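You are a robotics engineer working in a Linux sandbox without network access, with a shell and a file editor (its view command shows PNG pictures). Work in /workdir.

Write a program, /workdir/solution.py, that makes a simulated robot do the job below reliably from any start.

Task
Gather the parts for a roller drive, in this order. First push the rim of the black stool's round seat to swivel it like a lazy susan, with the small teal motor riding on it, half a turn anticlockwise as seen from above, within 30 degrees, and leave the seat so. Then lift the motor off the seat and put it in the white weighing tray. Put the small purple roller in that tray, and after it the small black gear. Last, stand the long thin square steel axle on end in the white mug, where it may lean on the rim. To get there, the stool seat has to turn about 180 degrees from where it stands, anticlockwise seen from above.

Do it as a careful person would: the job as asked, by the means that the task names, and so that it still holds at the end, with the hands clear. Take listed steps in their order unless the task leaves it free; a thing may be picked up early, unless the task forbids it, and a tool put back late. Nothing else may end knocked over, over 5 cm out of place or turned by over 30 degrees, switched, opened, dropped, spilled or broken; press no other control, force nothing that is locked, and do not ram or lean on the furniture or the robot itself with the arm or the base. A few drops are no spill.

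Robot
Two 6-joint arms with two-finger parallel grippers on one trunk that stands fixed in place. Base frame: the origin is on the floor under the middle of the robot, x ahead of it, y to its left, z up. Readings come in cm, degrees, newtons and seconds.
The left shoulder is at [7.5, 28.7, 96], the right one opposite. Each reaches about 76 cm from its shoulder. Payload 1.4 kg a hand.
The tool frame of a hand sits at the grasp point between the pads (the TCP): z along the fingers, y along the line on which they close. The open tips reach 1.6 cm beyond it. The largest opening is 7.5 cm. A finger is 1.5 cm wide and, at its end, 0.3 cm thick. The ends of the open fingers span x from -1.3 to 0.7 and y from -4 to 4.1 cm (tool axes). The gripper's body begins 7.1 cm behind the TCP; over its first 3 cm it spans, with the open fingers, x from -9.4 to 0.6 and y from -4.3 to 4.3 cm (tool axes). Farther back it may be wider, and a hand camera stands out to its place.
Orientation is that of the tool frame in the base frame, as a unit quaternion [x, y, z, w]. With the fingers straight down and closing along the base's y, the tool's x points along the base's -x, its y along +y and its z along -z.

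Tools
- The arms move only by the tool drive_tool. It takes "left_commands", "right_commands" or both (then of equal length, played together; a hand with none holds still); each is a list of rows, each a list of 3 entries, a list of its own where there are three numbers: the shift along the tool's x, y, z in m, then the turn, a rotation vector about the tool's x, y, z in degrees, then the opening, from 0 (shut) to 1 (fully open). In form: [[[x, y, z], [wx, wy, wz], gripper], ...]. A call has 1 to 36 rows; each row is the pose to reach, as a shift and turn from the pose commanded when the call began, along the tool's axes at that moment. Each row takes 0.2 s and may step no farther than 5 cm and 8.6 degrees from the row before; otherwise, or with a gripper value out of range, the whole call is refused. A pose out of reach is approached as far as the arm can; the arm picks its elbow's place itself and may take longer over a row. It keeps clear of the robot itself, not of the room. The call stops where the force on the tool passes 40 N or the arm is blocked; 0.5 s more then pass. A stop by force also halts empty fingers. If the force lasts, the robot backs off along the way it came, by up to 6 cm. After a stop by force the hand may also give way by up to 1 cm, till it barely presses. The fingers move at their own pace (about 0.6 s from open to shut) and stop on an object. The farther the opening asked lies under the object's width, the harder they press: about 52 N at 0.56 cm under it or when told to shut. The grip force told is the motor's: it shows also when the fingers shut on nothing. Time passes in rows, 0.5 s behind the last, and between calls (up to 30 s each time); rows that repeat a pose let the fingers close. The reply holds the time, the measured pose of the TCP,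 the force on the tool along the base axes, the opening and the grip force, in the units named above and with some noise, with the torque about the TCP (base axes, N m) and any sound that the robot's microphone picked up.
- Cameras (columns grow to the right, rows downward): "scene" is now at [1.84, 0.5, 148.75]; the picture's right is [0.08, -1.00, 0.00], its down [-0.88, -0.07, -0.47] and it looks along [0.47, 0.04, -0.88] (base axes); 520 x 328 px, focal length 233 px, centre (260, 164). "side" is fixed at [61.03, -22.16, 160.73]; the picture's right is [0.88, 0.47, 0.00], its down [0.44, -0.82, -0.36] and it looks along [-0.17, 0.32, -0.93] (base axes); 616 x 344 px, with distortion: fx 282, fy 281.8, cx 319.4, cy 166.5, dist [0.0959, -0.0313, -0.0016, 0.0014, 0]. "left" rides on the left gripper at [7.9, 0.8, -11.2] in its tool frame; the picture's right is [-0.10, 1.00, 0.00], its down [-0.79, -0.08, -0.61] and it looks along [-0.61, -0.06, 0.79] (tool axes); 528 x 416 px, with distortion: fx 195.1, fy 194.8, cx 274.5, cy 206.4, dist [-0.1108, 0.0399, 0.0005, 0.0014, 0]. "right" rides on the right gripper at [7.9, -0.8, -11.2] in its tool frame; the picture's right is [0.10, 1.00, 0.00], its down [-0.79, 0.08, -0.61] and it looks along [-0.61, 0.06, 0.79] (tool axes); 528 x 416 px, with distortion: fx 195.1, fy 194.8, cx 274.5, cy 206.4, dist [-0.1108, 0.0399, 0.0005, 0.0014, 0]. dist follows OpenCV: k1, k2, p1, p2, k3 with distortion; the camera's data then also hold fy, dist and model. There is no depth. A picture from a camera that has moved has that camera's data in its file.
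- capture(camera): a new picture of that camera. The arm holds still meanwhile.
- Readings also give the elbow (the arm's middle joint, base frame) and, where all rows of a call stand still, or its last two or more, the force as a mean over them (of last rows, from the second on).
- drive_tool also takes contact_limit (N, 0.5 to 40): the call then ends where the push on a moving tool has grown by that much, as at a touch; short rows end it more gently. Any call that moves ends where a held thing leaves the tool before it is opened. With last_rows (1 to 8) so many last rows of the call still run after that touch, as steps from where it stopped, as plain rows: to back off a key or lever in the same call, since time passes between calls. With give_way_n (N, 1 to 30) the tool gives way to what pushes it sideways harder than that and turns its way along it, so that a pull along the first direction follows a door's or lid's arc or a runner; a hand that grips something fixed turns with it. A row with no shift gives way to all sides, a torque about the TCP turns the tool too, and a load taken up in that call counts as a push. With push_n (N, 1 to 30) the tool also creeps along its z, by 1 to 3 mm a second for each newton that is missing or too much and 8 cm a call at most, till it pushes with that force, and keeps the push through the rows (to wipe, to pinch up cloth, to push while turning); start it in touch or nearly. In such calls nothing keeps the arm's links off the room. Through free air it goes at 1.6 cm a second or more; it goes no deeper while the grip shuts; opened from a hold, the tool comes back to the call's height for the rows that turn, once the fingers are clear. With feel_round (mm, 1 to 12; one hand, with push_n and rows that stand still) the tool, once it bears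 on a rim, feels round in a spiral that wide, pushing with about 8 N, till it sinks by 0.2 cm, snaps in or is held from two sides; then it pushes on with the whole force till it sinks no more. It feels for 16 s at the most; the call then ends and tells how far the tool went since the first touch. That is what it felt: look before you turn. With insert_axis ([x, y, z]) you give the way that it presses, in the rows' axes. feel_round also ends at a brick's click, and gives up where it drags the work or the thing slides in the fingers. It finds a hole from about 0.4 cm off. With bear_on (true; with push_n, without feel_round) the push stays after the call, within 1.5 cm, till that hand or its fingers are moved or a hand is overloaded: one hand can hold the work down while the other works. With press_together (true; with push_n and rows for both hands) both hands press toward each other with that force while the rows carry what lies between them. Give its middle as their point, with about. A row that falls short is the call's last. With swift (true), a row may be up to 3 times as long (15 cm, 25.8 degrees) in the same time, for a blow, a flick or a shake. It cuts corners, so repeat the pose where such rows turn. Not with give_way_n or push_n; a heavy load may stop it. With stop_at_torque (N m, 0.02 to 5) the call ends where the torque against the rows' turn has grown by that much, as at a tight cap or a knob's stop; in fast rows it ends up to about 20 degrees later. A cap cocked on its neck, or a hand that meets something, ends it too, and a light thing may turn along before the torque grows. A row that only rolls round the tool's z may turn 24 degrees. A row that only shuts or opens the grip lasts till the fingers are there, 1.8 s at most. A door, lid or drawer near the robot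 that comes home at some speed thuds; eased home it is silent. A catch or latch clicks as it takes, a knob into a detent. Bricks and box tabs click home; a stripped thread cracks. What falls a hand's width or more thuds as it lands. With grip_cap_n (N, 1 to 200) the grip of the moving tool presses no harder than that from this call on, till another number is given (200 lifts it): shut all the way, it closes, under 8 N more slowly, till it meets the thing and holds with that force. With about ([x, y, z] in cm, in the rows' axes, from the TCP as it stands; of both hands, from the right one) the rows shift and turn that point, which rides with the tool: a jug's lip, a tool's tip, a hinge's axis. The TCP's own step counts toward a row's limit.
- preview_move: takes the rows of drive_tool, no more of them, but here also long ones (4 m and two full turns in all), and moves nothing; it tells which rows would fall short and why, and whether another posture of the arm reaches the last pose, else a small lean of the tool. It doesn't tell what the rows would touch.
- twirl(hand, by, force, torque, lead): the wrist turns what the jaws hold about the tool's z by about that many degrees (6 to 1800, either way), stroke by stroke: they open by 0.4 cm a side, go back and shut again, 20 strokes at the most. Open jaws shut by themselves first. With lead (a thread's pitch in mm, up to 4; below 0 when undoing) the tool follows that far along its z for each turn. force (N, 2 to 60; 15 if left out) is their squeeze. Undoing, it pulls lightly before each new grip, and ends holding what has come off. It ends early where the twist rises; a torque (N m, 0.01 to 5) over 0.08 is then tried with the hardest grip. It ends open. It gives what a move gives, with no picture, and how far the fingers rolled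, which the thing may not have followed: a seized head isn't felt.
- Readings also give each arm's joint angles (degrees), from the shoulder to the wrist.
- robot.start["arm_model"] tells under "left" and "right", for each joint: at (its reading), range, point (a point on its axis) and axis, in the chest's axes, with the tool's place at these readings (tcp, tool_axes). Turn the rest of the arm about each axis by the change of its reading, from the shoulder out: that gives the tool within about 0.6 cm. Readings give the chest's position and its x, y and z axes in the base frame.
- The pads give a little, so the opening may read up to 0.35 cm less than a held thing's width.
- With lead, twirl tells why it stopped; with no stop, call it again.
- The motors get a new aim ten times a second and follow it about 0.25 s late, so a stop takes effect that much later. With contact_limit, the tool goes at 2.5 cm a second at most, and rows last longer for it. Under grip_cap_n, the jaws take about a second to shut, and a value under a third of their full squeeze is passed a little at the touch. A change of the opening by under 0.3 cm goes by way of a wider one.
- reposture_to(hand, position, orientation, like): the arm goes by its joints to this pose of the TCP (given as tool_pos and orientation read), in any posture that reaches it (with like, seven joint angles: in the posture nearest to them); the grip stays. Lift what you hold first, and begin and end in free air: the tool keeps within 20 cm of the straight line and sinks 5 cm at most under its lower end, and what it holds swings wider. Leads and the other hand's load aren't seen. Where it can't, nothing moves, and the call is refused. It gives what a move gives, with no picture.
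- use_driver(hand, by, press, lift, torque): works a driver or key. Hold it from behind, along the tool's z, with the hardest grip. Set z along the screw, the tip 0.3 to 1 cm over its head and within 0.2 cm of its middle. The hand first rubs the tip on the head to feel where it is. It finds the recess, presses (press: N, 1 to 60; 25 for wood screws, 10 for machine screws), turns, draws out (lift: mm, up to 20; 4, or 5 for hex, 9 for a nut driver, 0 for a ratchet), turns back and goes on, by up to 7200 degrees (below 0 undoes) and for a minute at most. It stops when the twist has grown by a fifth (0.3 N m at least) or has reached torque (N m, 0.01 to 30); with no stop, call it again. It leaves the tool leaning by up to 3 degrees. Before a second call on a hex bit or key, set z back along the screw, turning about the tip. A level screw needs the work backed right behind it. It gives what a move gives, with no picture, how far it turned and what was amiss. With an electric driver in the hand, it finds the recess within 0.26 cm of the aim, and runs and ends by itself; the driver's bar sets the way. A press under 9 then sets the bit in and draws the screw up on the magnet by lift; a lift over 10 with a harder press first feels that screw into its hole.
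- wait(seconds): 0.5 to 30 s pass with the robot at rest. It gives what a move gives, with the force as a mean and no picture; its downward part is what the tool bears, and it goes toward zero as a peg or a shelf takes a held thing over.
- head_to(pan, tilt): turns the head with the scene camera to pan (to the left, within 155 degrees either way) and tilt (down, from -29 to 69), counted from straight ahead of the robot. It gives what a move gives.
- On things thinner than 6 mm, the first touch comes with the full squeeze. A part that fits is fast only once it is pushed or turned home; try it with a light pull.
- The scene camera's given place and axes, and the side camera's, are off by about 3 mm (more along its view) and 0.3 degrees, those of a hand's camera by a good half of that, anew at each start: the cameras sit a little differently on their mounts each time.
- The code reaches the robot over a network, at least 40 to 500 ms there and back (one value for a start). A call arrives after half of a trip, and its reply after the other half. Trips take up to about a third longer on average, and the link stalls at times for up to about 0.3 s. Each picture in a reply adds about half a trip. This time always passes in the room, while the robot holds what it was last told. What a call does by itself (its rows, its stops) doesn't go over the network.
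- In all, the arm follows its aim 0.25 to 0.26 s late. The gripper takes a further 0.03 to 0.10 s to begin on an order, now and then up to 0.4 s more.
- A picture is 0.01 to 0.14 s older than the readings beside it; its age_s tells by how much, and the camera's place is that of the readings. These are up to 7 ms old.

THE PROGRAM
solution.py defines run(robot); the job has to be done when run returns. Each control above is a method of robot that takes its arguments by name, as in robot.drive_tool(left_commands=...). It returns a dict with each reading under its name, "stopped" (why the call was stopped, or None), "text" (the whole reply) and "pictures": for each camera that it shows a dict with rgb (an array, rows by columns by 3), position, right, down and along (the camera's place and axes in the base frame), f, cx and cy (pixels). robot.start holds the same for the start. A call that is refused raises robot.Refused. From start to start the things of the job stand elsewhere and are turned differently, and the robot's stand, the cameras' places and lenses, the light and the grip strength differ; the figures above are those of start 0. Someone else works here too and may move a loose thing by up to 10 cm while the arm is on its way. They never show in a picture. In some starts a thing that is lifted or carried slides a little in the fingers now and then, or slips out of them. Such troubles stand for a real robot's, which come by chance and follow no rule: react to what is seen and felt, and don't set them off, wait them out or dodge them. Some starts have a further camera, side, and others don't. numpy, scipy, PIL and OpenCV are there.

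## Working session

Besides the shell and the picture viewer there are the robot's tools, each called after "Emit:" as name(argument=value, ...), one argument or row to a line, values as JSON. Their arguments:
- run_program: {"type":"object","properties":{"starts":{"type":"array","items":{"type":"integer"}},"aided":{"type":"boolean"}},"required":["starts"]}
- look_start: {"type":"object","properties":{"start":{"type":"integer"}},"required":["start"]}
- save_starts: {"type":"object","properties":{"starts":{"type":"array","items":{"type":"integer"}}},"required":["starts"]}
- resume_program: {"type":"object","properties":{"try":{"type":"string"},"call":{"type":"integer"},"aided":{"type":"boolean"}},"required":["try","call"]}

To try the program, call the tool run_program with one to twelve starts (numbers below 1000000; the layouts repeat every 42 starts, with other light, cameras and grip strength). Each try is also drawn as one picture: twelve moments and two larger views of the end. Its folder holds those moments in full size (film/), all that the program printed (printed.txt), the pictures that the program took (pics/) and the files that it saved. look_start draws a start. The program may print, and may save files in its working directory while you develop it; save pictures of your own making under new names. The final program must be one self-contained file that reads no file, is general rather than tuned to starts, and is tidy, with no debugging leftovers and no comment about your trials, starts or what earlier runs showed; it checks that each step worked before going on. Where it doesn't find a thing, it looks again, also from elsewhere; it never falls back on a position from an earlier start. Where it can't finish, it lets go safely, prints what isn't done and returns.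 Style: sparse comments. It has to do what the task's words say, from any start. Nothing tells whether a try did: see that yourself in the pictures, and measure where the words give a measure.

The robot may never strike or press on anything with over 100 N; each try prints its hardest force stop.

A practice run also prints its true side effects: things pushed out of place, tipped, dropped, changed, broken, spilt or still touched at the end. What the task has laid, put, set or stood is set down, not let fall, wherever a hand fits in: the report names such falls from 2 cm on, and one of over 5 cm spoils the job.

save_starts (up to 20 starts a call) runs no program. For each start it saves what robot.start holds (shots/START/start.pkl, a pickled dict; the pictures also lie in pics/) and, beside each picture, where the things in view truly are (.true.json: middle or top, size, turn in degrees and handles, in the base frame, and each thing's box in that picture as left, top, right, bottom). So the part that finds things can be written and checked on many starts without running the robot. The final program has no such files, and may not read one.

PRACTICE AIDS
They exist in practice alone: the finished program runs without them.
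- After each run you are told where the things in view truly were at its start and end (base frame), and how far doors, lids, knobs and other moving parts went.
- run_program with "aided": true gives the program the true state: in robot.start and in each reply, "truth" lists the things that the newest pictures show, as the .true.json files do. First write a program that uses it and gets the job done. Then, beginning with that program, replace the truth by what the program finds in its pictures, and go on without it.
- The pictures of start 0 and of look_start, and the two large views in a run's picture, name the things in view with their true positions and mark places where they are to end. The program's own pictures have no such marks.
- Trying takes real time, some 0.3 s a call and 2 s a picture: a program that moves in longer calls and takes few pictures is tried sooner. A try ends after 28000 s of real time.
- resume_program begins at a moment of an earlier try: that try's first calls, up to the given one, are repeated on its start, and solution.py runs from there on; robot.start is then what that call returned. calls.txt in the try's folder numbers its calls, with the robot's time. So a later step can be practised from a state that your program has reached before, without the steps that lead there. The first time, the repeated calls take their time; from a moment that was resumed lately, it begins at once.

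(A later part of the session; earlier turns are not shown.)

View /workdir/v/a.png

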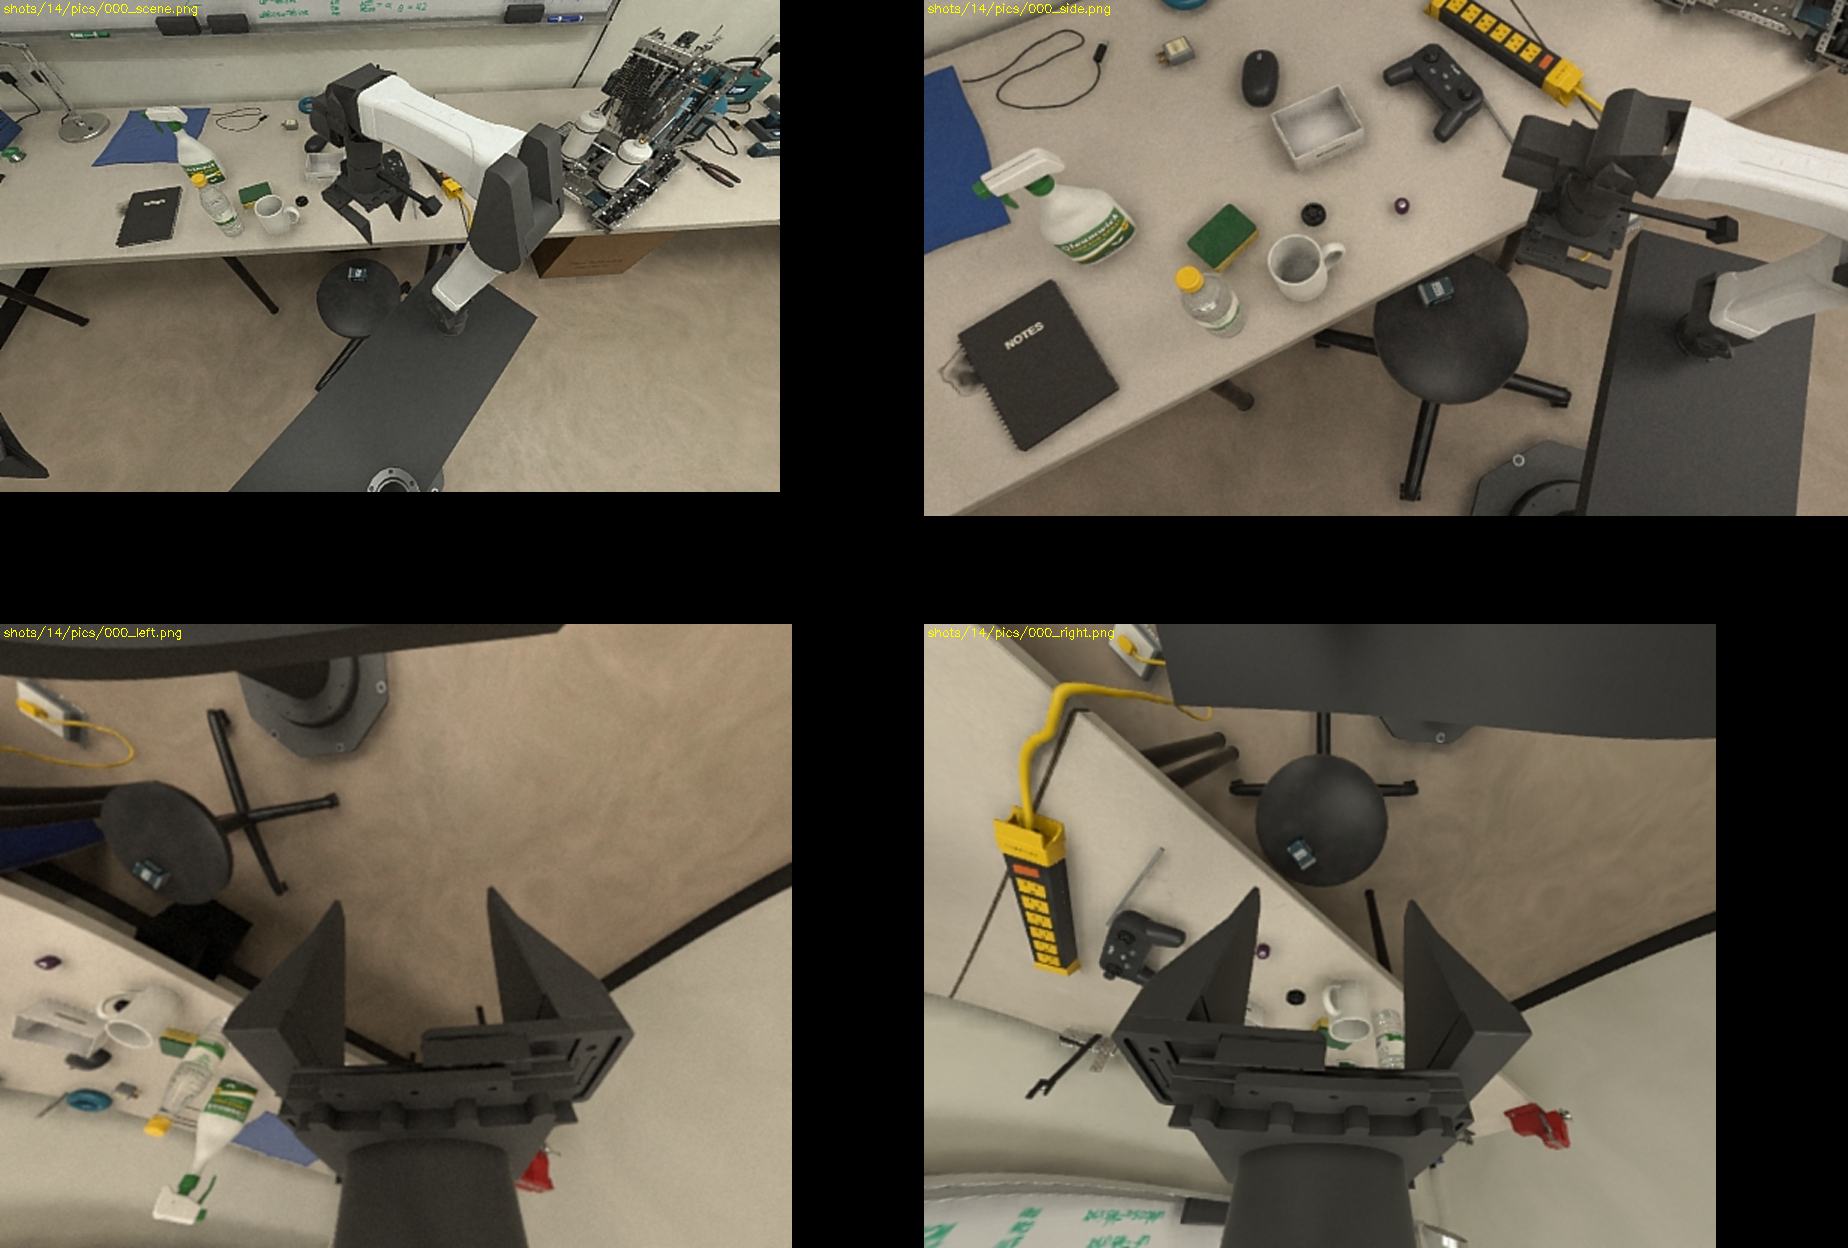

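View /workdir/v/b.png

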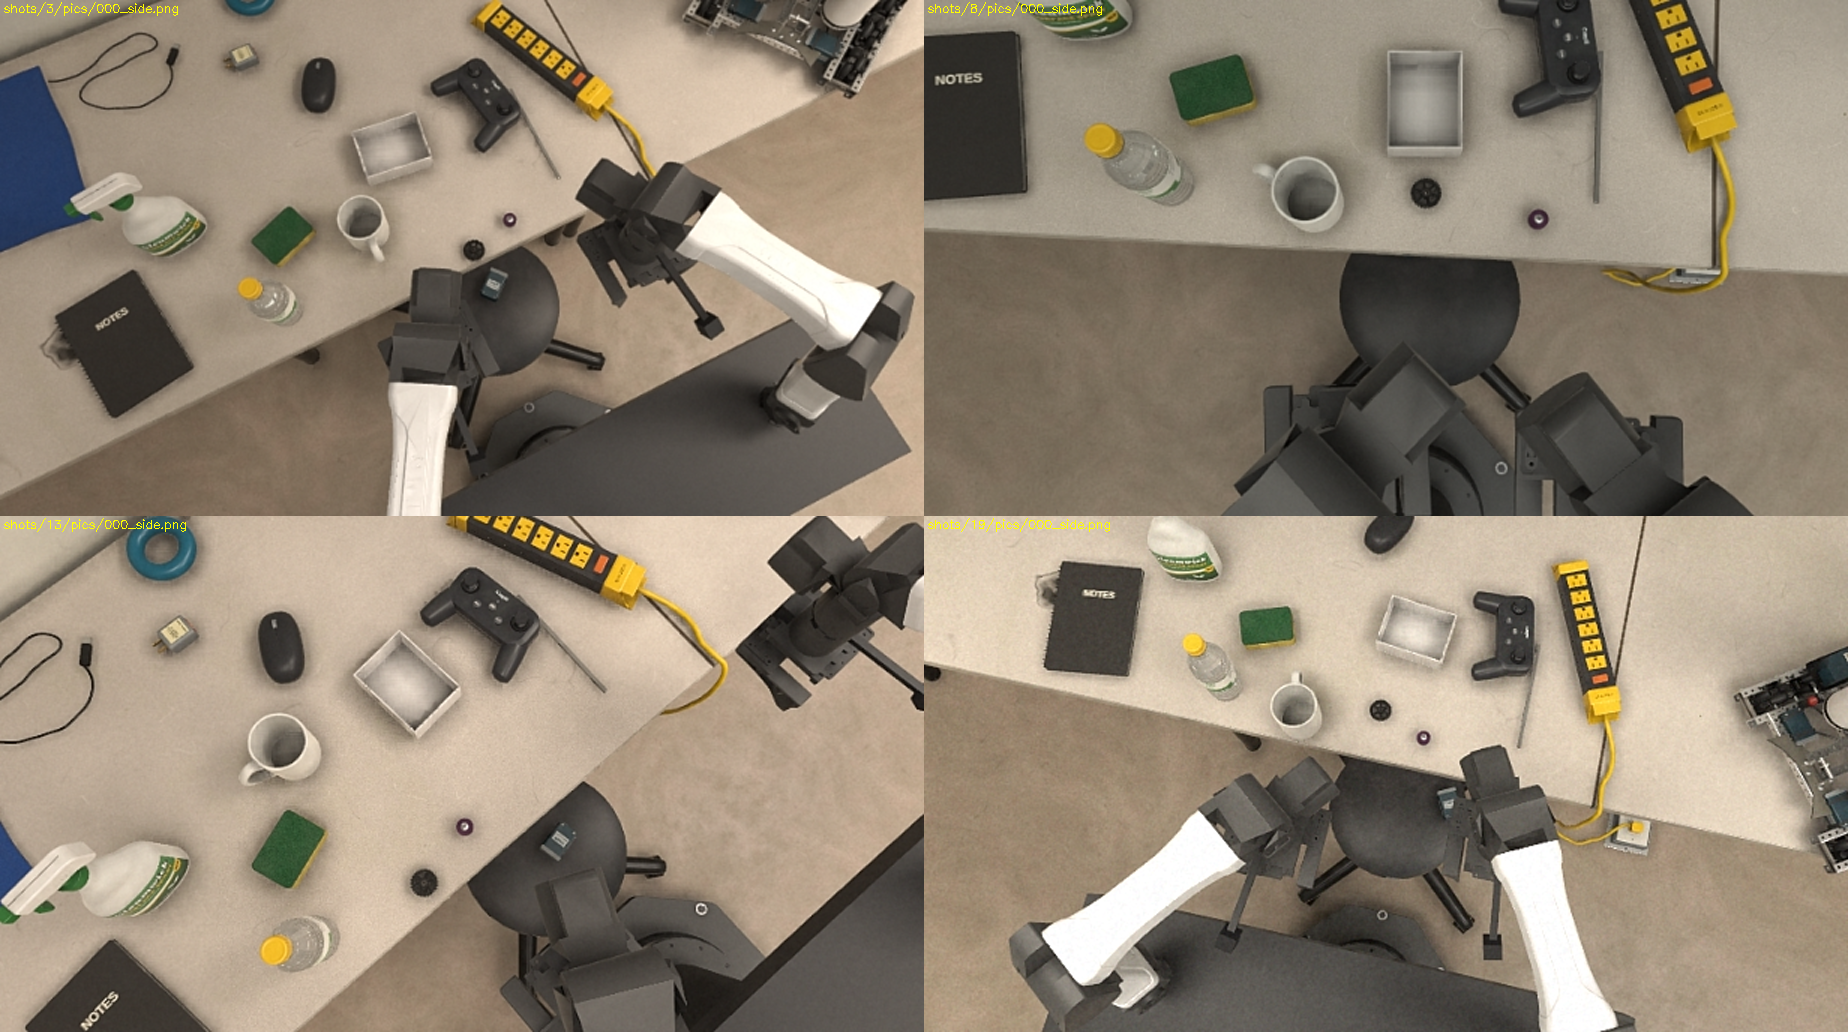

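View /workdir/v/c.png

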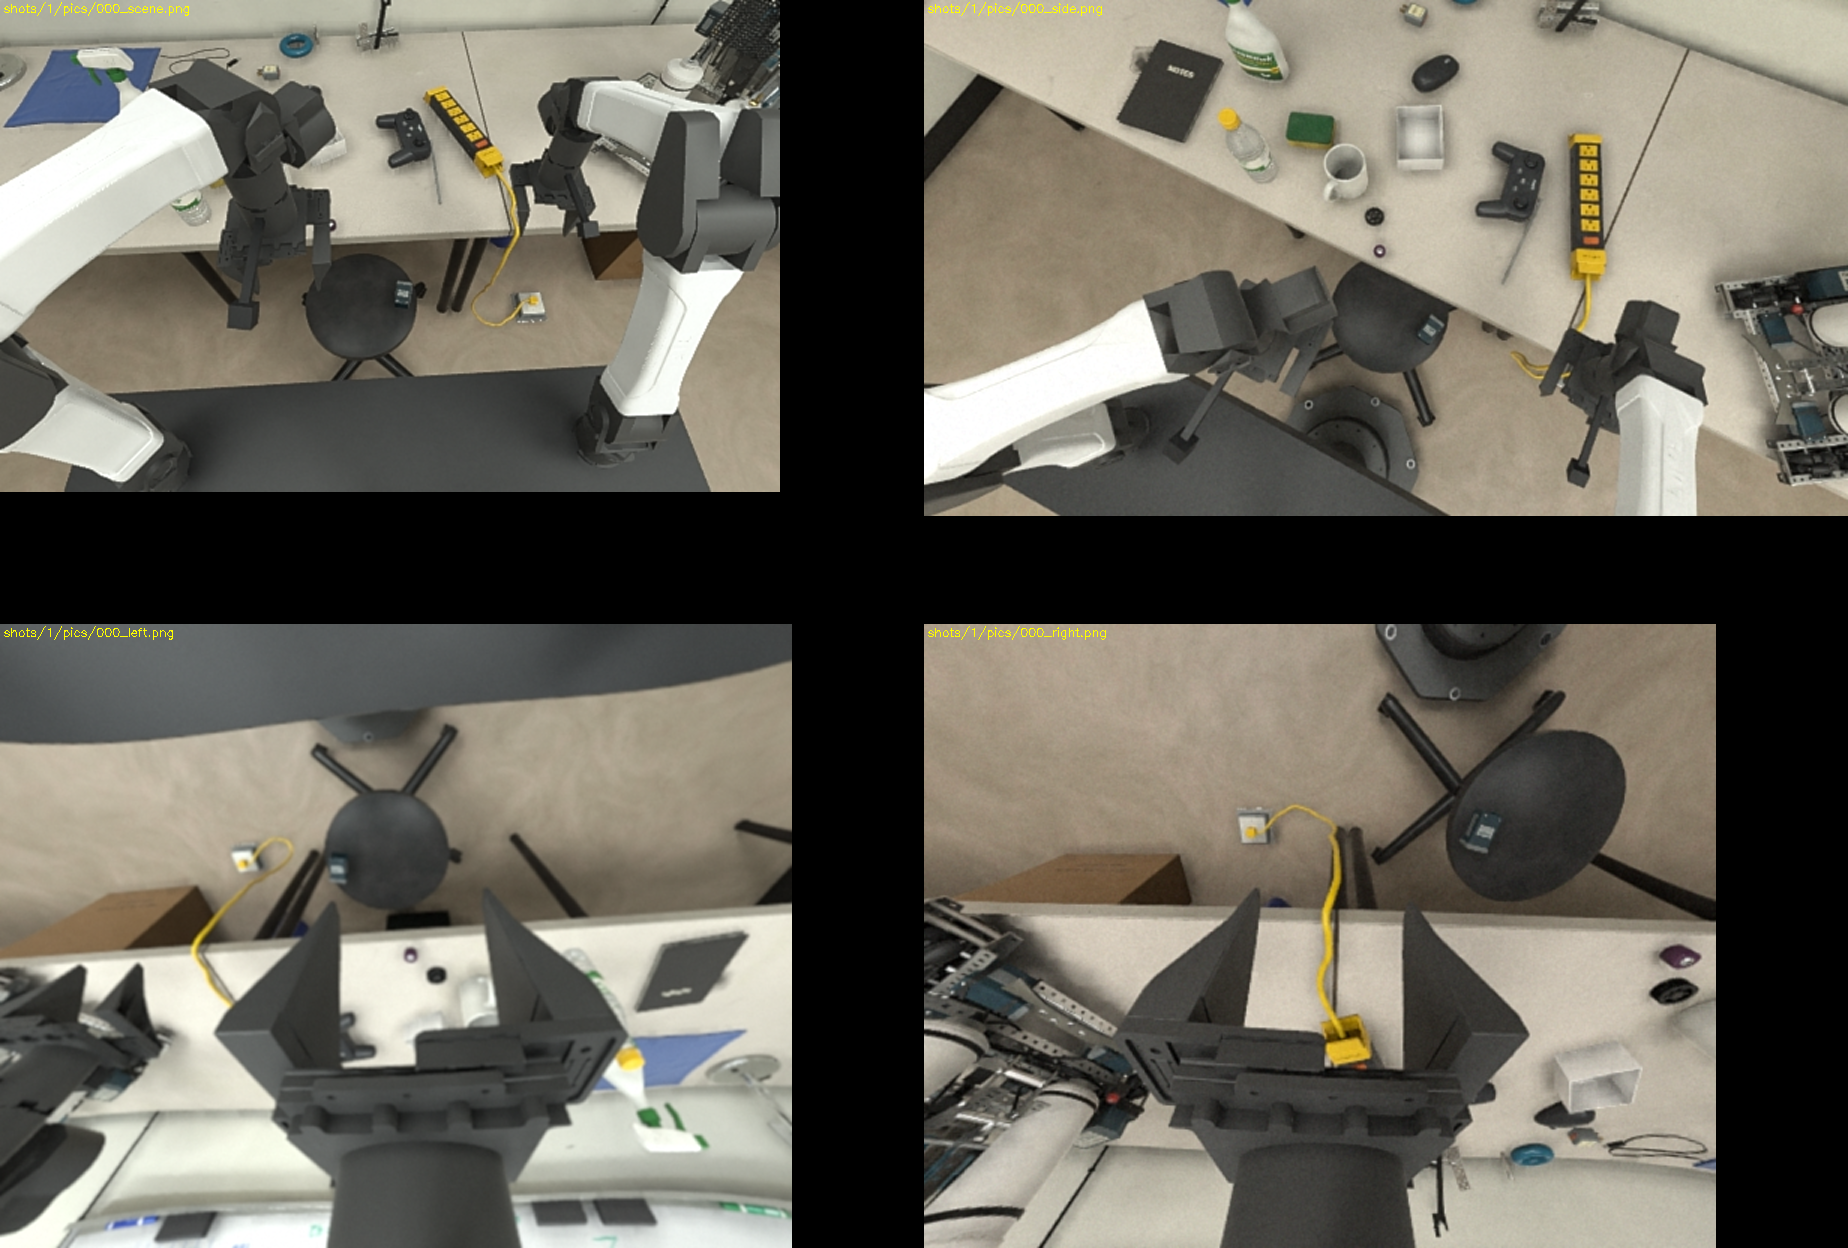

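```bash
cd /workdir; cat > kin.py <<'E'
import numpy as np
from scipy.spatial.transform import Rotation as Rot
def fk_model(m,q):
    T=np.eye(4)
    for i in range(7):
        a=np.array(m['axis'][i],float)
        if not a.any(): continue
        R=Rot.from_rotvec(a/np.linalg.norm(a)*np.radians(q[i]-m['at'][i])).as_matrix()
        p=np.array(m['point'][i]); S=np.eye(4);S[:3,:3]=R;S[:3,3]=p-R@p
        T=T@S
    return T[:3,:3]@m['tcp']+T[:3,3]+[0,0,96], T[:3,:3]@np.array(m['tool_axes']).T
if __name__=='__main__':
    import pickle
    np.set_printoptions(precision=3,suppress=True)
    for s in (0,1,14):
        d=pickle.load(open(f'shots/{s}/start.pkl','rb'))
        for h in('left','right'):
            m=d['arm_model'][h]
            for q in ([0,0,0,90,0,90,0],[0,0,0,90,90,90,0],[0,0,0,90,0,180,0],[0,0,0,90,0,90,90],[90,0,0,90,0,90,0],[0,90,0,0,0,90,0]):
                p,R=fk_model(m,q); print(h,q,p,R.T.round(2).tolist() if s==0 else '')
E
python3 kin.py
cat > solution.py <<'E'
import numpy as np, pickle, time
from scipy.spatial.transform import Rotation as Rot
def fk_model(m,q):
    T=np.eye(4)
    for i in range(7):
        a=np.array(m['axis'][i],float)
        if not a.any(): continue
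        R=Rot.from_rotvec(a/np.linalg.norm(a)*np.radians(q[i]-m['at'][i])).as_matrix()
        p=np.array(m['point'][i]); S=np.eye(4);S[:3,:3]=R;S[:3,3]=p-R@p
        T=T@S
    return T[:3,:3]@m['tcp']+T[:3,3]+[0,0,96], T[:3,:3]@np.array(m['tool_axes']).T
def run(robot):
    r=robot.start; M=r['arm_model']
    def rows(h,q1,g=1,n=24):
        q0=np.array(r[h+'_joint angles']);p0,R0=fk_model(M[h],q0);out=[]
        for k in range(1,n+1):
            p,R=fk_model(M[h],q0+(np.array(q1)-q0)*k/n)
            out.append([(R0.T@(p-p0)/100).tolist(),Rot.from_matrix(R0.T@R).as_rotvec(degrees=True).tolist(),g])
        return out
    q=[-60,0,0,90,80,90,0]
    pv=robot.preview_move(left_commands=rows('left',q)); print(pv)
    t=time.time()
    r=robot.drive_tool(left_commands=rows('left',q),right_commands=rows('right',q))
    print(time.time()-t,r['text'],list(r),list(r['pictures']))
    r=robot.head_to(pan=0,tilt=55); print(time.time()-t,r['text'],list(r['pictures']))
    r=robot.capture(camera='scene'); print(time.time()-t,r['text'],list(r),{k:v for k,v in r['pictures']['scene'].items() if k!='rgb'})
    print(r.get('truth'))
    r=robot.wait(seconds=0.5)
    for q,g in (([60,-20,0,110,0,90,0],1),([60,-20,0,110,0,90,90],1),([60,-20,0,110,0,90,90],0),([60,-20,0,110,0,90,-90],0.5)):
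        r=robot.drive_tool(left_commands=rows('left',q,g,30)); print(q,r['left_joint angles'],r['left_contact_force'],r['left_gripper_width'],r['stopped'])
        robot.capture(camera='scene');robot.capture(camera='side');robot.capture(camera='left')
E
```

```text
left [0, 0, 0, 90, 0, 90, 0] [ 56.528  30.005 123.996] [[-0.0, 0.0, -1.0], [0.0, 1.0, 0.0], [1.0, -0.0, -0.0]]
left [0, 0, 0, 90, 90, 90, 0] [ 28.101  30.003 104.366] [[-1.0, 0.0, 0.0], [0.0, 1.0, -0.0], [-0.0, -0.0, -1.0]]
left [0, 0, 0, 90, 0, 180, 0] [ 39.894  46.642 124.   ] [[-0.0, 0.0, -1.0], [-1.0, 0.0, 0.0], [0.0, 1.0, 0.0]]
left [0, 0, 0, 90, 0, 90, 90] [ 56.528  25.605 128.386] [[-0.0, -1.0, -0.0], [-0.0, 0.0, -1.0], [1.0, -0.0, -0.0]]
left [90, 0, 0, 90, 0, 90, 0] [  6.005 -20.528 123.996] [[0.0, 0.0, -1.0], [1.0, -0.0, 0.0], [-0.0, -1.0, -0.0]]
left [0, 90, 0, 0, 0, 90, 0] [82.93  30.006 97.595] [[-0.0, 0.0, -1.0], [0.0, 1.0, 0.0], [1.0, -0.0, -0.0]]
right [0, 0, 0, 90, 0, 90, 0] [ 56.532 -30.008 123.994] [[-0.0, 0.0, -1.0], [0.0, 1.0, 0.0], [1.0, -0.0, -0.0]]
right [0, 0, 0, 90, 90, 90, 0] [ 28.104 -30.005 104.372] [[-1.0, 0.0, 0.0], [0.0, 1.0, 0.0], [-0.0, -0.0, -1.0]]
right [0, 0, 0, 90, 0, 180, 0] [ 39.901 -46.634 123.997] [[-0.0, 0.0, -1.0], [1.0, -0.0, -0.0], [-0.0, -1.0, 0.0]]
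right [0, 0, 0, 90, 0, 90, 90] [ 56.533 -25.606 128.379] [[0.0, 1.0, 0.0], [0.0, -0.0, 1.0], [1.0, -0.0, -0.0]]
right [90, 0, 0, 90, 0, 90, 0] [  6.008  20.532 123.994] [[-0.0, -0.0, -1.0], [-1.0, 0.0, 0.0], [0.0, 1.0, -0.0]]
right [0, 90, 0, 0, 0, 90, 0] [ 82.93  -30.011  97.59 ] [[-0.0, 0.0, -1.0], [0.0, 1.0, 0.0], [1.0, -0.0, -0.0]]
left [0, 0, 0, 90, 0, 90, 0] [ 56.52   29.999 123.992] 
left [0, 0, 0, 90, 90, 90, 0] [ 28.094  29.996 104.372] 
left [0, 0, 0, 90, 0, 180, 0] [ 39.899  46.623 123.995] 
left [0, 0, 0, 90, 0, 90, 90] [ 56.521  25.603 128.396] 
left [90, 0, 0, 90, 0, 90, 0] [  5.999 -20.52  123.992] 
left [0, 90, 0, 0, 0, 90, 0] [82.926 30.001 97.595] 
right [0, 0, 0, 90, 0, 90, 0] [ 56.522 -29.997 123.999] 
right [0, 0, 0, 90, 90, 90, 0] [ 28.103 -29.999 104.371] 
right [0, 0, 0, 90, 0, 180, 0] [ 39.892 -46.627 124.   ] 
right [0, 0, 0, 90, 0, 90, 90] [ 56.523 -25.599 128.403] 
right [90, 0, 0, 90, 0, 90, 0] [  5.997  20.522 123.999] 
right [0, 90, 0, 0, 0, 90, 0] [ 82.927 -29.996  97.596] 
left [0, 0, 0, 90, 0, 90, 0] [ 56.519  30.002 124.003] 
left [0, 0, 0, 90, 90, 90, 0] [ 28.101  30.    104.376] 
left [0, 0, 0, 90, 0, 180, 0] [ 39.895  46.619 124.   ] 
left [0, 0, 0, 90, 0, 90, 90] [ 56.519  25.6   128.407] 
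left [90, 0, 0, 90, 0, 90, 0] [  6.002 -20.519 124.003] 
left [0, 90, 0, 0, 0, 90, 0] [82.927 30.003 97.605] 
right [0, 0, 0, 90, 0, 90, 0] [ 56.529 -29.991 124.006] 
right [0, 0, 0, 90, 90, 90, 0] [ 28.095 -29.994 104.373] 
right [0, 0, 0, 90, 0, 180, 0] [ 39.908 -46.626 124.007] 
right [0, 0, 0, 90, 0, 90, 90] [ 56.529 -25.596 128.411] 
right [90, 0, 0, 90, 0, 90, 0] [  5.991  20.529 124.006] 
right [0, 90, 0, 0, 0, 90, 0] [ 82.932 -29.988  97.61 ] 
```

Emit:
run_program(
  starts=[0],
  aided=true,
)

```text
start 0: the program ran to its end; ended at 39 s after 21 calls; force stops 0; side effects: none; picture: runs/004_start0/film.png
truly, at the start (base frame, cm): stool seat middle [45.0, 0.0, 46.3], turned to -0.0 degrees (shut 0.0, open 360.0); spare motor middle [43.1, -7.5, 51.1], turned -151.0 degrees; weighing tray middle [70.1, 7.1, 76.2], turned -10.0 degrees; roller middle [55.3, -7.9, 75.0], turned -6.0 degrees; small spur gear middle [51.9, 10.0, 74.6], turned 155.0 degrees; square axle middle [67.1, -20.0, 74.3], turned 0.0 degrees; mug middle [55.2, 22.6, 78.7], turned 123.0 degrees; lid middle [57.0, 35.0, 95.0], turned -90.0 degrees; water bottle middle [57.0, 35.0, 84.6], turned -90.0 degrees
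truly, at the end (base frame, cm): stool seat middle [45.0, 0.0, 46.3], turned to -0.0 degrees (shut 0.0, open 360.0); spare motor middle [43.1, -7.5, 51.1], turned -151.0 degrees; weighing tray middle [70.1, 7.1, 76.2], turned -10.0 degrees; roller middle [55.3, -7.9, 75.0], turned -6.0 degrees; small spur gear middle [51.9, 10.0, 74.6], turned 155.0 degrees; square axle middle [67.1, -20.0, 74.3], turned 0.0 degrees; mug middle [55.2, 22.6, 78.7], turned 123.0 degrees; hood flap middle [59.8, -65.2, 113.0], turned to 0.0 degrees (shut 0.0, open -75.0)
truly, parts that move: stool seat turns from 0 (shut) to 360 (open) degrees: -0 at the start, -0 to -0 on the way, -0 at the end; hood flap turns from 0 (shut) to -75 (open) degrees: 0 at the start, 0 to 0 on the way, 0 at the end
2, 0.5]
left_elbow: [7.1, 31.9, 122.39]
right_tool_pos: [19.18, -52.81, 103.83]
right_orientation: [0.498, 0.863, -0.043, 0.071]
right_contact_force: [1.0, -0.2, 0.7]
right_moment: [0.02, 0.02, -0.05]
right_gripper_width: 7.5
right_grip_force: 0.1
right_joint angles: [-59.8, 0.3, 0.0, 90.0, 80.1, 90.2, 0.0]
right_elbow: [7.09, -31.92, 122.41]
chest position: [-0.0, -0.0, 96.01]
chest axes: [[1.0, 0.0, 0.0], [0.0, 1.0, 0.0], [0.0, 0.0, 1.0]]
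head pan, tilt: [0.0, 55.1] []
7.749899625778198 taken ['stopped', 'text', 'taken', 'truth', 'pictures'] {'position': array([ 2.6000e+00, -1.0000e-02,  1.4955e+02]), 'right': array([-8.e-04, -1.e+00,  0.e+00]), 'down': array([-8.201e-01,  6.000e-04, -5.722e-01]), 'along': array([ 5.722e-01, -4.000e-04, -8.201e-01]), 'f': 233.1, 'cx': 260.0, 'cy': 164.0, 'age_s': 0.05}
[{'name': 'stool seat', 'centre': [45.0, 0.0, 46.3], 'moves': 'turns', 'axis': [0.0, 0.0, 1.0], 'pivot': [45.0, 0.0, 0.0], 'now': -0.0, 'shut_open': [0.0, 360.0]}, {'name': 'spare motor', 'centre': [43.1, -7.5, 51.1], 'size': [3.9, 6.2, 3.3], 'yaw': -151.0, 'tilt': 0, 'foot_top_z': [49.5, 52.8]}, {'name': 'weighing tray', 'centre': [70.1, 7.1, 76.2], 'size': [12.5, 9.5, 4.5], 'yaw': -10.0, 'tilt': 0, 'foot_top_z': [74.0, 78.5]}, {'name': 'roller', 'centre': [55.3, -7.9, 75.0], 'size': [2.5, 2.5, 2.0], 'yaw': -6.0, 'tilt': 0, 'foot_top_z': [74.0, 76.0]}, {'name': 'small spur gear', 'centre': [51.9, 10.0, 74.6], 'size': [4.0, 3.9, 1.3], 'yaw': 155.0, 'tilt': 0, 'foot_top_z': [74.0, 75.3]}, {'name': 'square axle', 'centre': [67.1, -20.0, 74.3], 'size': [20.1, 0.6, 0.6], 'yaw': 0.0, 'tilt': 0, 'foot_top_z': [74.0, 74.6]}, {'name': 'mug', 'centre': [55.2, 22.6, 78.7], 'size': [11.6, 7.8, 9.5], 'yaw': 123.0, 'tilt': 0, 'foot_top_z': [74.0, 83.5], 'handles': [[52.4, 27.1, 79.5]]}, {'name': 'lid', 'centre': [57.0, 35.0, 95.0], 'size': [3.2, 3.2, 1.3], 'yaw': -90.0, 'tilt': 0, 'foot_top_z': [94.3, 95.6]}, {'name': 'hood flap', 'centre': [59.8, -65.2, 113.0], 'moves': 'turns', 'axis': [-0.83, -0.56, 0.0], 'pivot': [56.6, -68.8, 117.3], 'now': 0.0, 'shut_open': [0.0, -75.0]}]
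[60, -20, 0, 110, 0, 90, 0] [59.9, -19.7, 0.0, 109.9, 0.3, 90.3, -0.1] [3.8, -3.0, 4.8] 7.5 None
[60, -20, 0, 110, 0, 90, 90] [60.5, -20.3, 0.0, 110.7, -0.2, 90.3, 89.4] [2.1, -3.0, 2.0] 7.5 None
[60, -20, 0, 110, 0, 90, 90] [60.4, -20.3, 0.0, 110.5, -0.2, 90.3, 90.1] [-1.9, 0.8, -2.5] 0.0 None
[60, -20, 0, 110, 0, 90, -90] [59.9, -20.3, 0.0, 109.9, 0.2, 89.8, -89.5] [-1.2, 1.1, -2.1] 3.81 None
```

```bash
cd /workdir; ls runs/004_start0 runs/004_start0/*/ | tr '\n' ' '; cat runs/004_start0/calls.txt | cut -c1-150 | head -8; head -c 2500 runs/004_start0/printed.txt
```

```text
runs/004_start0: calls.txt film film.png pics printed.txt solution.py  runs/004_start0/film/: 00_0s.png 01_6s.png 02_7s.png 03_15s.png 04_15s.png 05_23s.png 06_23s.png 07_31s.png 08_31s.png 09_38s.png 10_39s.png 11_39s.png  runs/004_start0/pics/: 000_left.json 000_left.png 000_right.json 000_right.png 000_scene.json 000_scene.png 000_side.json 000_side.png 005_scene.json 005_scene.png 009_scene.json 009_scene.png 010_side.json 010_side.png 011_left.json 011_left.png 014_scene.json 014_scene.png 015_side.json 015_side.png 016_left.json 016_left.png 019_scene.json 019_scene.png 020_side.json 020_side.png 021_left.json 021_left.png 024_scene.json 024_scene.png 025_side.json 025_side.png 026_left.json 026_left.png 1 0.1 s preview_move
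2 5.7 s drive_tool
3 7.0 s head_to
4 7.2 s capture
5 8.5 s wait
6 15.2 s drive_tool
7 15.4 s capture
8 15.7 s capture
{'stopped': None, 'text': 'every row is in reach', 'every row is in reach': '', 'truth': [{'name': 'stool seat', 'centre': [45.0, 0.0, 46.3], 'moves': 'turns', 'axis': [0.0, 0.0, 1.0], 'pivot': [45.0, 0.0, 0.0], 'now': -0.0, 'shut_open': [0.0, 360.0]}, {'name': 'spare motor', 'centre': [43.1, -7.5, 51.1], 'size': [3.9, 6.2, 3.3], 'yaw': -151.0, 'tilt': 0, 'foot_top_z': [49.5, 52.8]}, {'name': 'weighing tray', 'centre': [70.1, 7.1, 76.2], 'size': [12.5, 9.5, 4.5], 'yaw': -10.0, 'tilt': 0, 'foot_top_z': [74.0, 78.5]}, {'name': 'roller', 'centre': [55.3, -7.9, 75.0], 'size': [2.5, 2.5, 2.0], 'yaw': -6.0, 'tilt': 0, 'foot_top_z': [74.0, 76.0]}, {'name': 'small spur gear', 'centre': [51.9, 10.0, 74.6], 'size': [4.0, 3.9, 1.3], 'yaw': 155.0, 'tilt': 0, 'foot_top_z': [74.0, 75.3]}, {'name': 'square axle', 'centre': [67.1, -20.0, 74.3], 'size': [20.1, 0.6, 0.6], 'yaw': 0.0, 'tilt': 0, 'foot_top_z': [74.0, 74.6]}, {'name': 'mug', 'centre': [55.2, 22.6, 78.7], 'size': [11.6, 7.8, 9.5], 'yaw': 123.0, 'tilt': 0, 'foot_top_z': [74.0, 83.5], 'handles': [[52.4, 27.1, 79.5]]}, {'name': 'lid', 'centre': [57.0, 35.0, 95.0], 'size': [3.2, 3.2, 1.3], 'yaw': -90.0, 'tilt': 0, 'foot_top_z': [94.3, 95.6]}, {'name': 'water bottle', 'centre': [57.0, 35.0, 84.6], 'size': [6.4, 6.4, 21.3], 'yaw': -90.0, 'tilt': 0, 'foot_top_z': [74.0, 95.3]}], 'pictures': {}}
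5.762989282608032 time_s: 5.7
left_tool_pos: [19.49, 52.71, 103.89]
left_orientation: [-0.497, 0.864, 0.043, 0.072]
left_contact_force: [-0.2, -0.8, -2.1]
left_moment: [0.02, -0.07, -0.01]
left_gripper_width: 7.5
left_grip_force: 0.0
left_joint angles: [-59.2, 0.5, 0.0, 89.7, 80.2, 90.2, 0.5]
left_elbow: [7.1, 31.9, 122.39]
right_tool_pos: [19.2, -52.81, 103.83]
right_orientation: [0.498, 0.863, -0.043, 0.071]
right_contact_force: [1.4, 0.9, -0.5]
right_moment: [-0.01, 0.06, -0.08]
right_gripper_width: 7.5
right_grip_force: 0.2
right_joint angles: [-59.8, 0.4, 0.0, 90.0, 80.1, 90.2, 0.1]
right_elbow: [7.09, -31.92, 122.41]
left joints allow a turn about the tool's z of: [120.0, -120.0]
right joints allow a turn about the tool's z of: [120.0, -120.0]
chest position: [-0.0, -0.0, 96.01]
chest axes: [[1.0, 0.0, 0.0], [0.0, 1.0, 0.0], [0.0, 0.0, 1.0]]
head pan, tilt: [4.4, 61.8] ['stopped', 'text', 'time_s', 'left_tool_pos', 'left_orientation', 'left_contact_force', 'left_moment', 'left_gripper_width', 'left_grip_force', 'left_joint angles', 'left_elbow', 'right_tool_pos', 'right_orientation', 'right_contact_force', 'right_moment',
```

View /workdir/runs/004_start0/film.png

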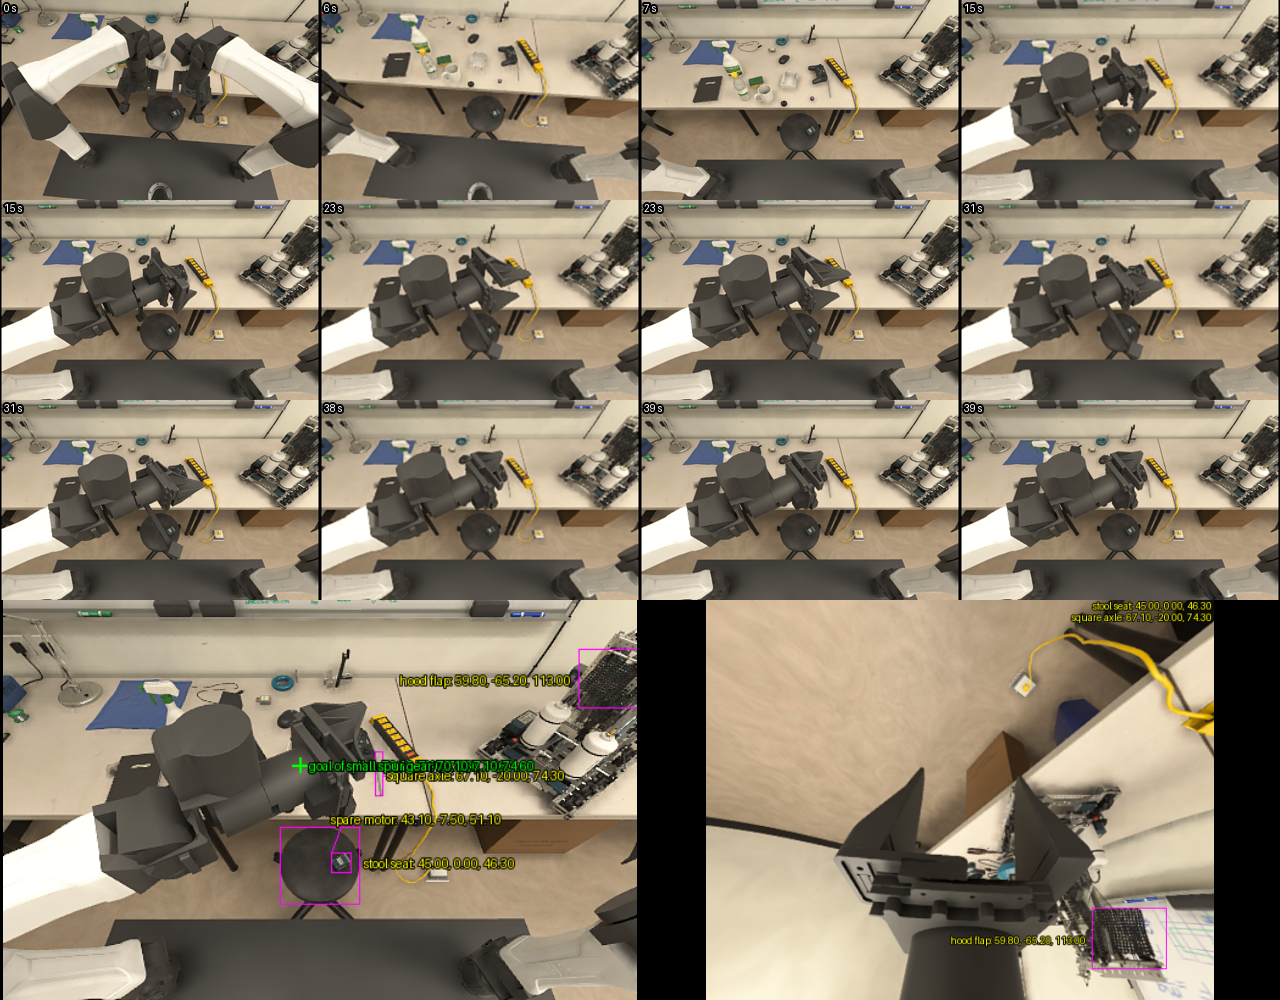

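```bash
cd /workdir; cat > cam.py <<'E'
import numpy as np, cv2, json
def load(path):
    c=json.load(open(path.replace('.png','.json')))
    c={k:(np.array(v) if isinstance(v,list) else v) for k,v in c.items()}
    c['rgb']=cv2.imread(path)[:,:,::-1].copy(); return c
def project(c,P):
    P=np.asarray(P,float); d=P-c['position']
    z=d@c['along']; x=d@c['right']/z; y=d@c['down']/z
    if c.get('dist') is not None:
        k1,k2,p1,p2,k3=c['dist']; r2=x*x+y*y; k=1+k1*r2+k2*r2**2+k3*r2**3
        x,y=x*k+2*p1*x*y+p2*(r2+2*x*x),y*k+p1*(r2+2*y*y)+2*p2*x*y
    return np.stack([c['cx']+c['f']*x,c['cy']+c.get('fy',c['f'])*y],-1)
def ortho(c,z,xr,yr,res=0.1,grid=10):
    xs=np.arange(xr[1],xr[0],-res);ys=np.arange(yr[1],yr[0],-res)
    X,Y=np.meshgrid(xs,ys,indexing='ij')
    uv=(project(c,np.stack([X,Y,X*0+z],-1))-0.5).astype(np.float32)
    im=cv2.remap(c['rgb'][:,:,::-1].copy(),uv[...,0],uv[...,1],cv2.INTER_CUBIC)
    if grid:
        for x in range(int(np.ceil(xr[0]/grid))*grid,xr[1],grid):
            r=int((xr[1]-x)/res); cv2.putText(im,str(x),(0,r),0,0.4,(0,255,255))
            for y in range(int(np.ceil(yr[0]/grid))*grid,yr[1],grid):
                cc=int((yr[1]-y)/res); cv2.drawMarker(im,(cc,r),(0,0,255),0,6); cv2.putText(im,str(y),(cc,10),0,0.4,(0,255,255))
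    return im
E
python3 -c "
from cam import *
c=load('runs/004_start0/pics/005_scene.png')
cv2.imwrite('v/a.png',cv2.resize(c['rgb'][:,:,::-1],None,fx=3,fy=3,interpolation=cv2.INTER_CUBIC))
a=ortho(c,74,(30,105),(-80,60));b=ortho(c,49.5,(20,70),(-35,35));d=ortho(c,89.3,(-15,35),(-55,15))
cv2.imwrite('v/b.png',np.vstack([a,np.hstack([b,d])]))
"
```

```text
(no output)
```

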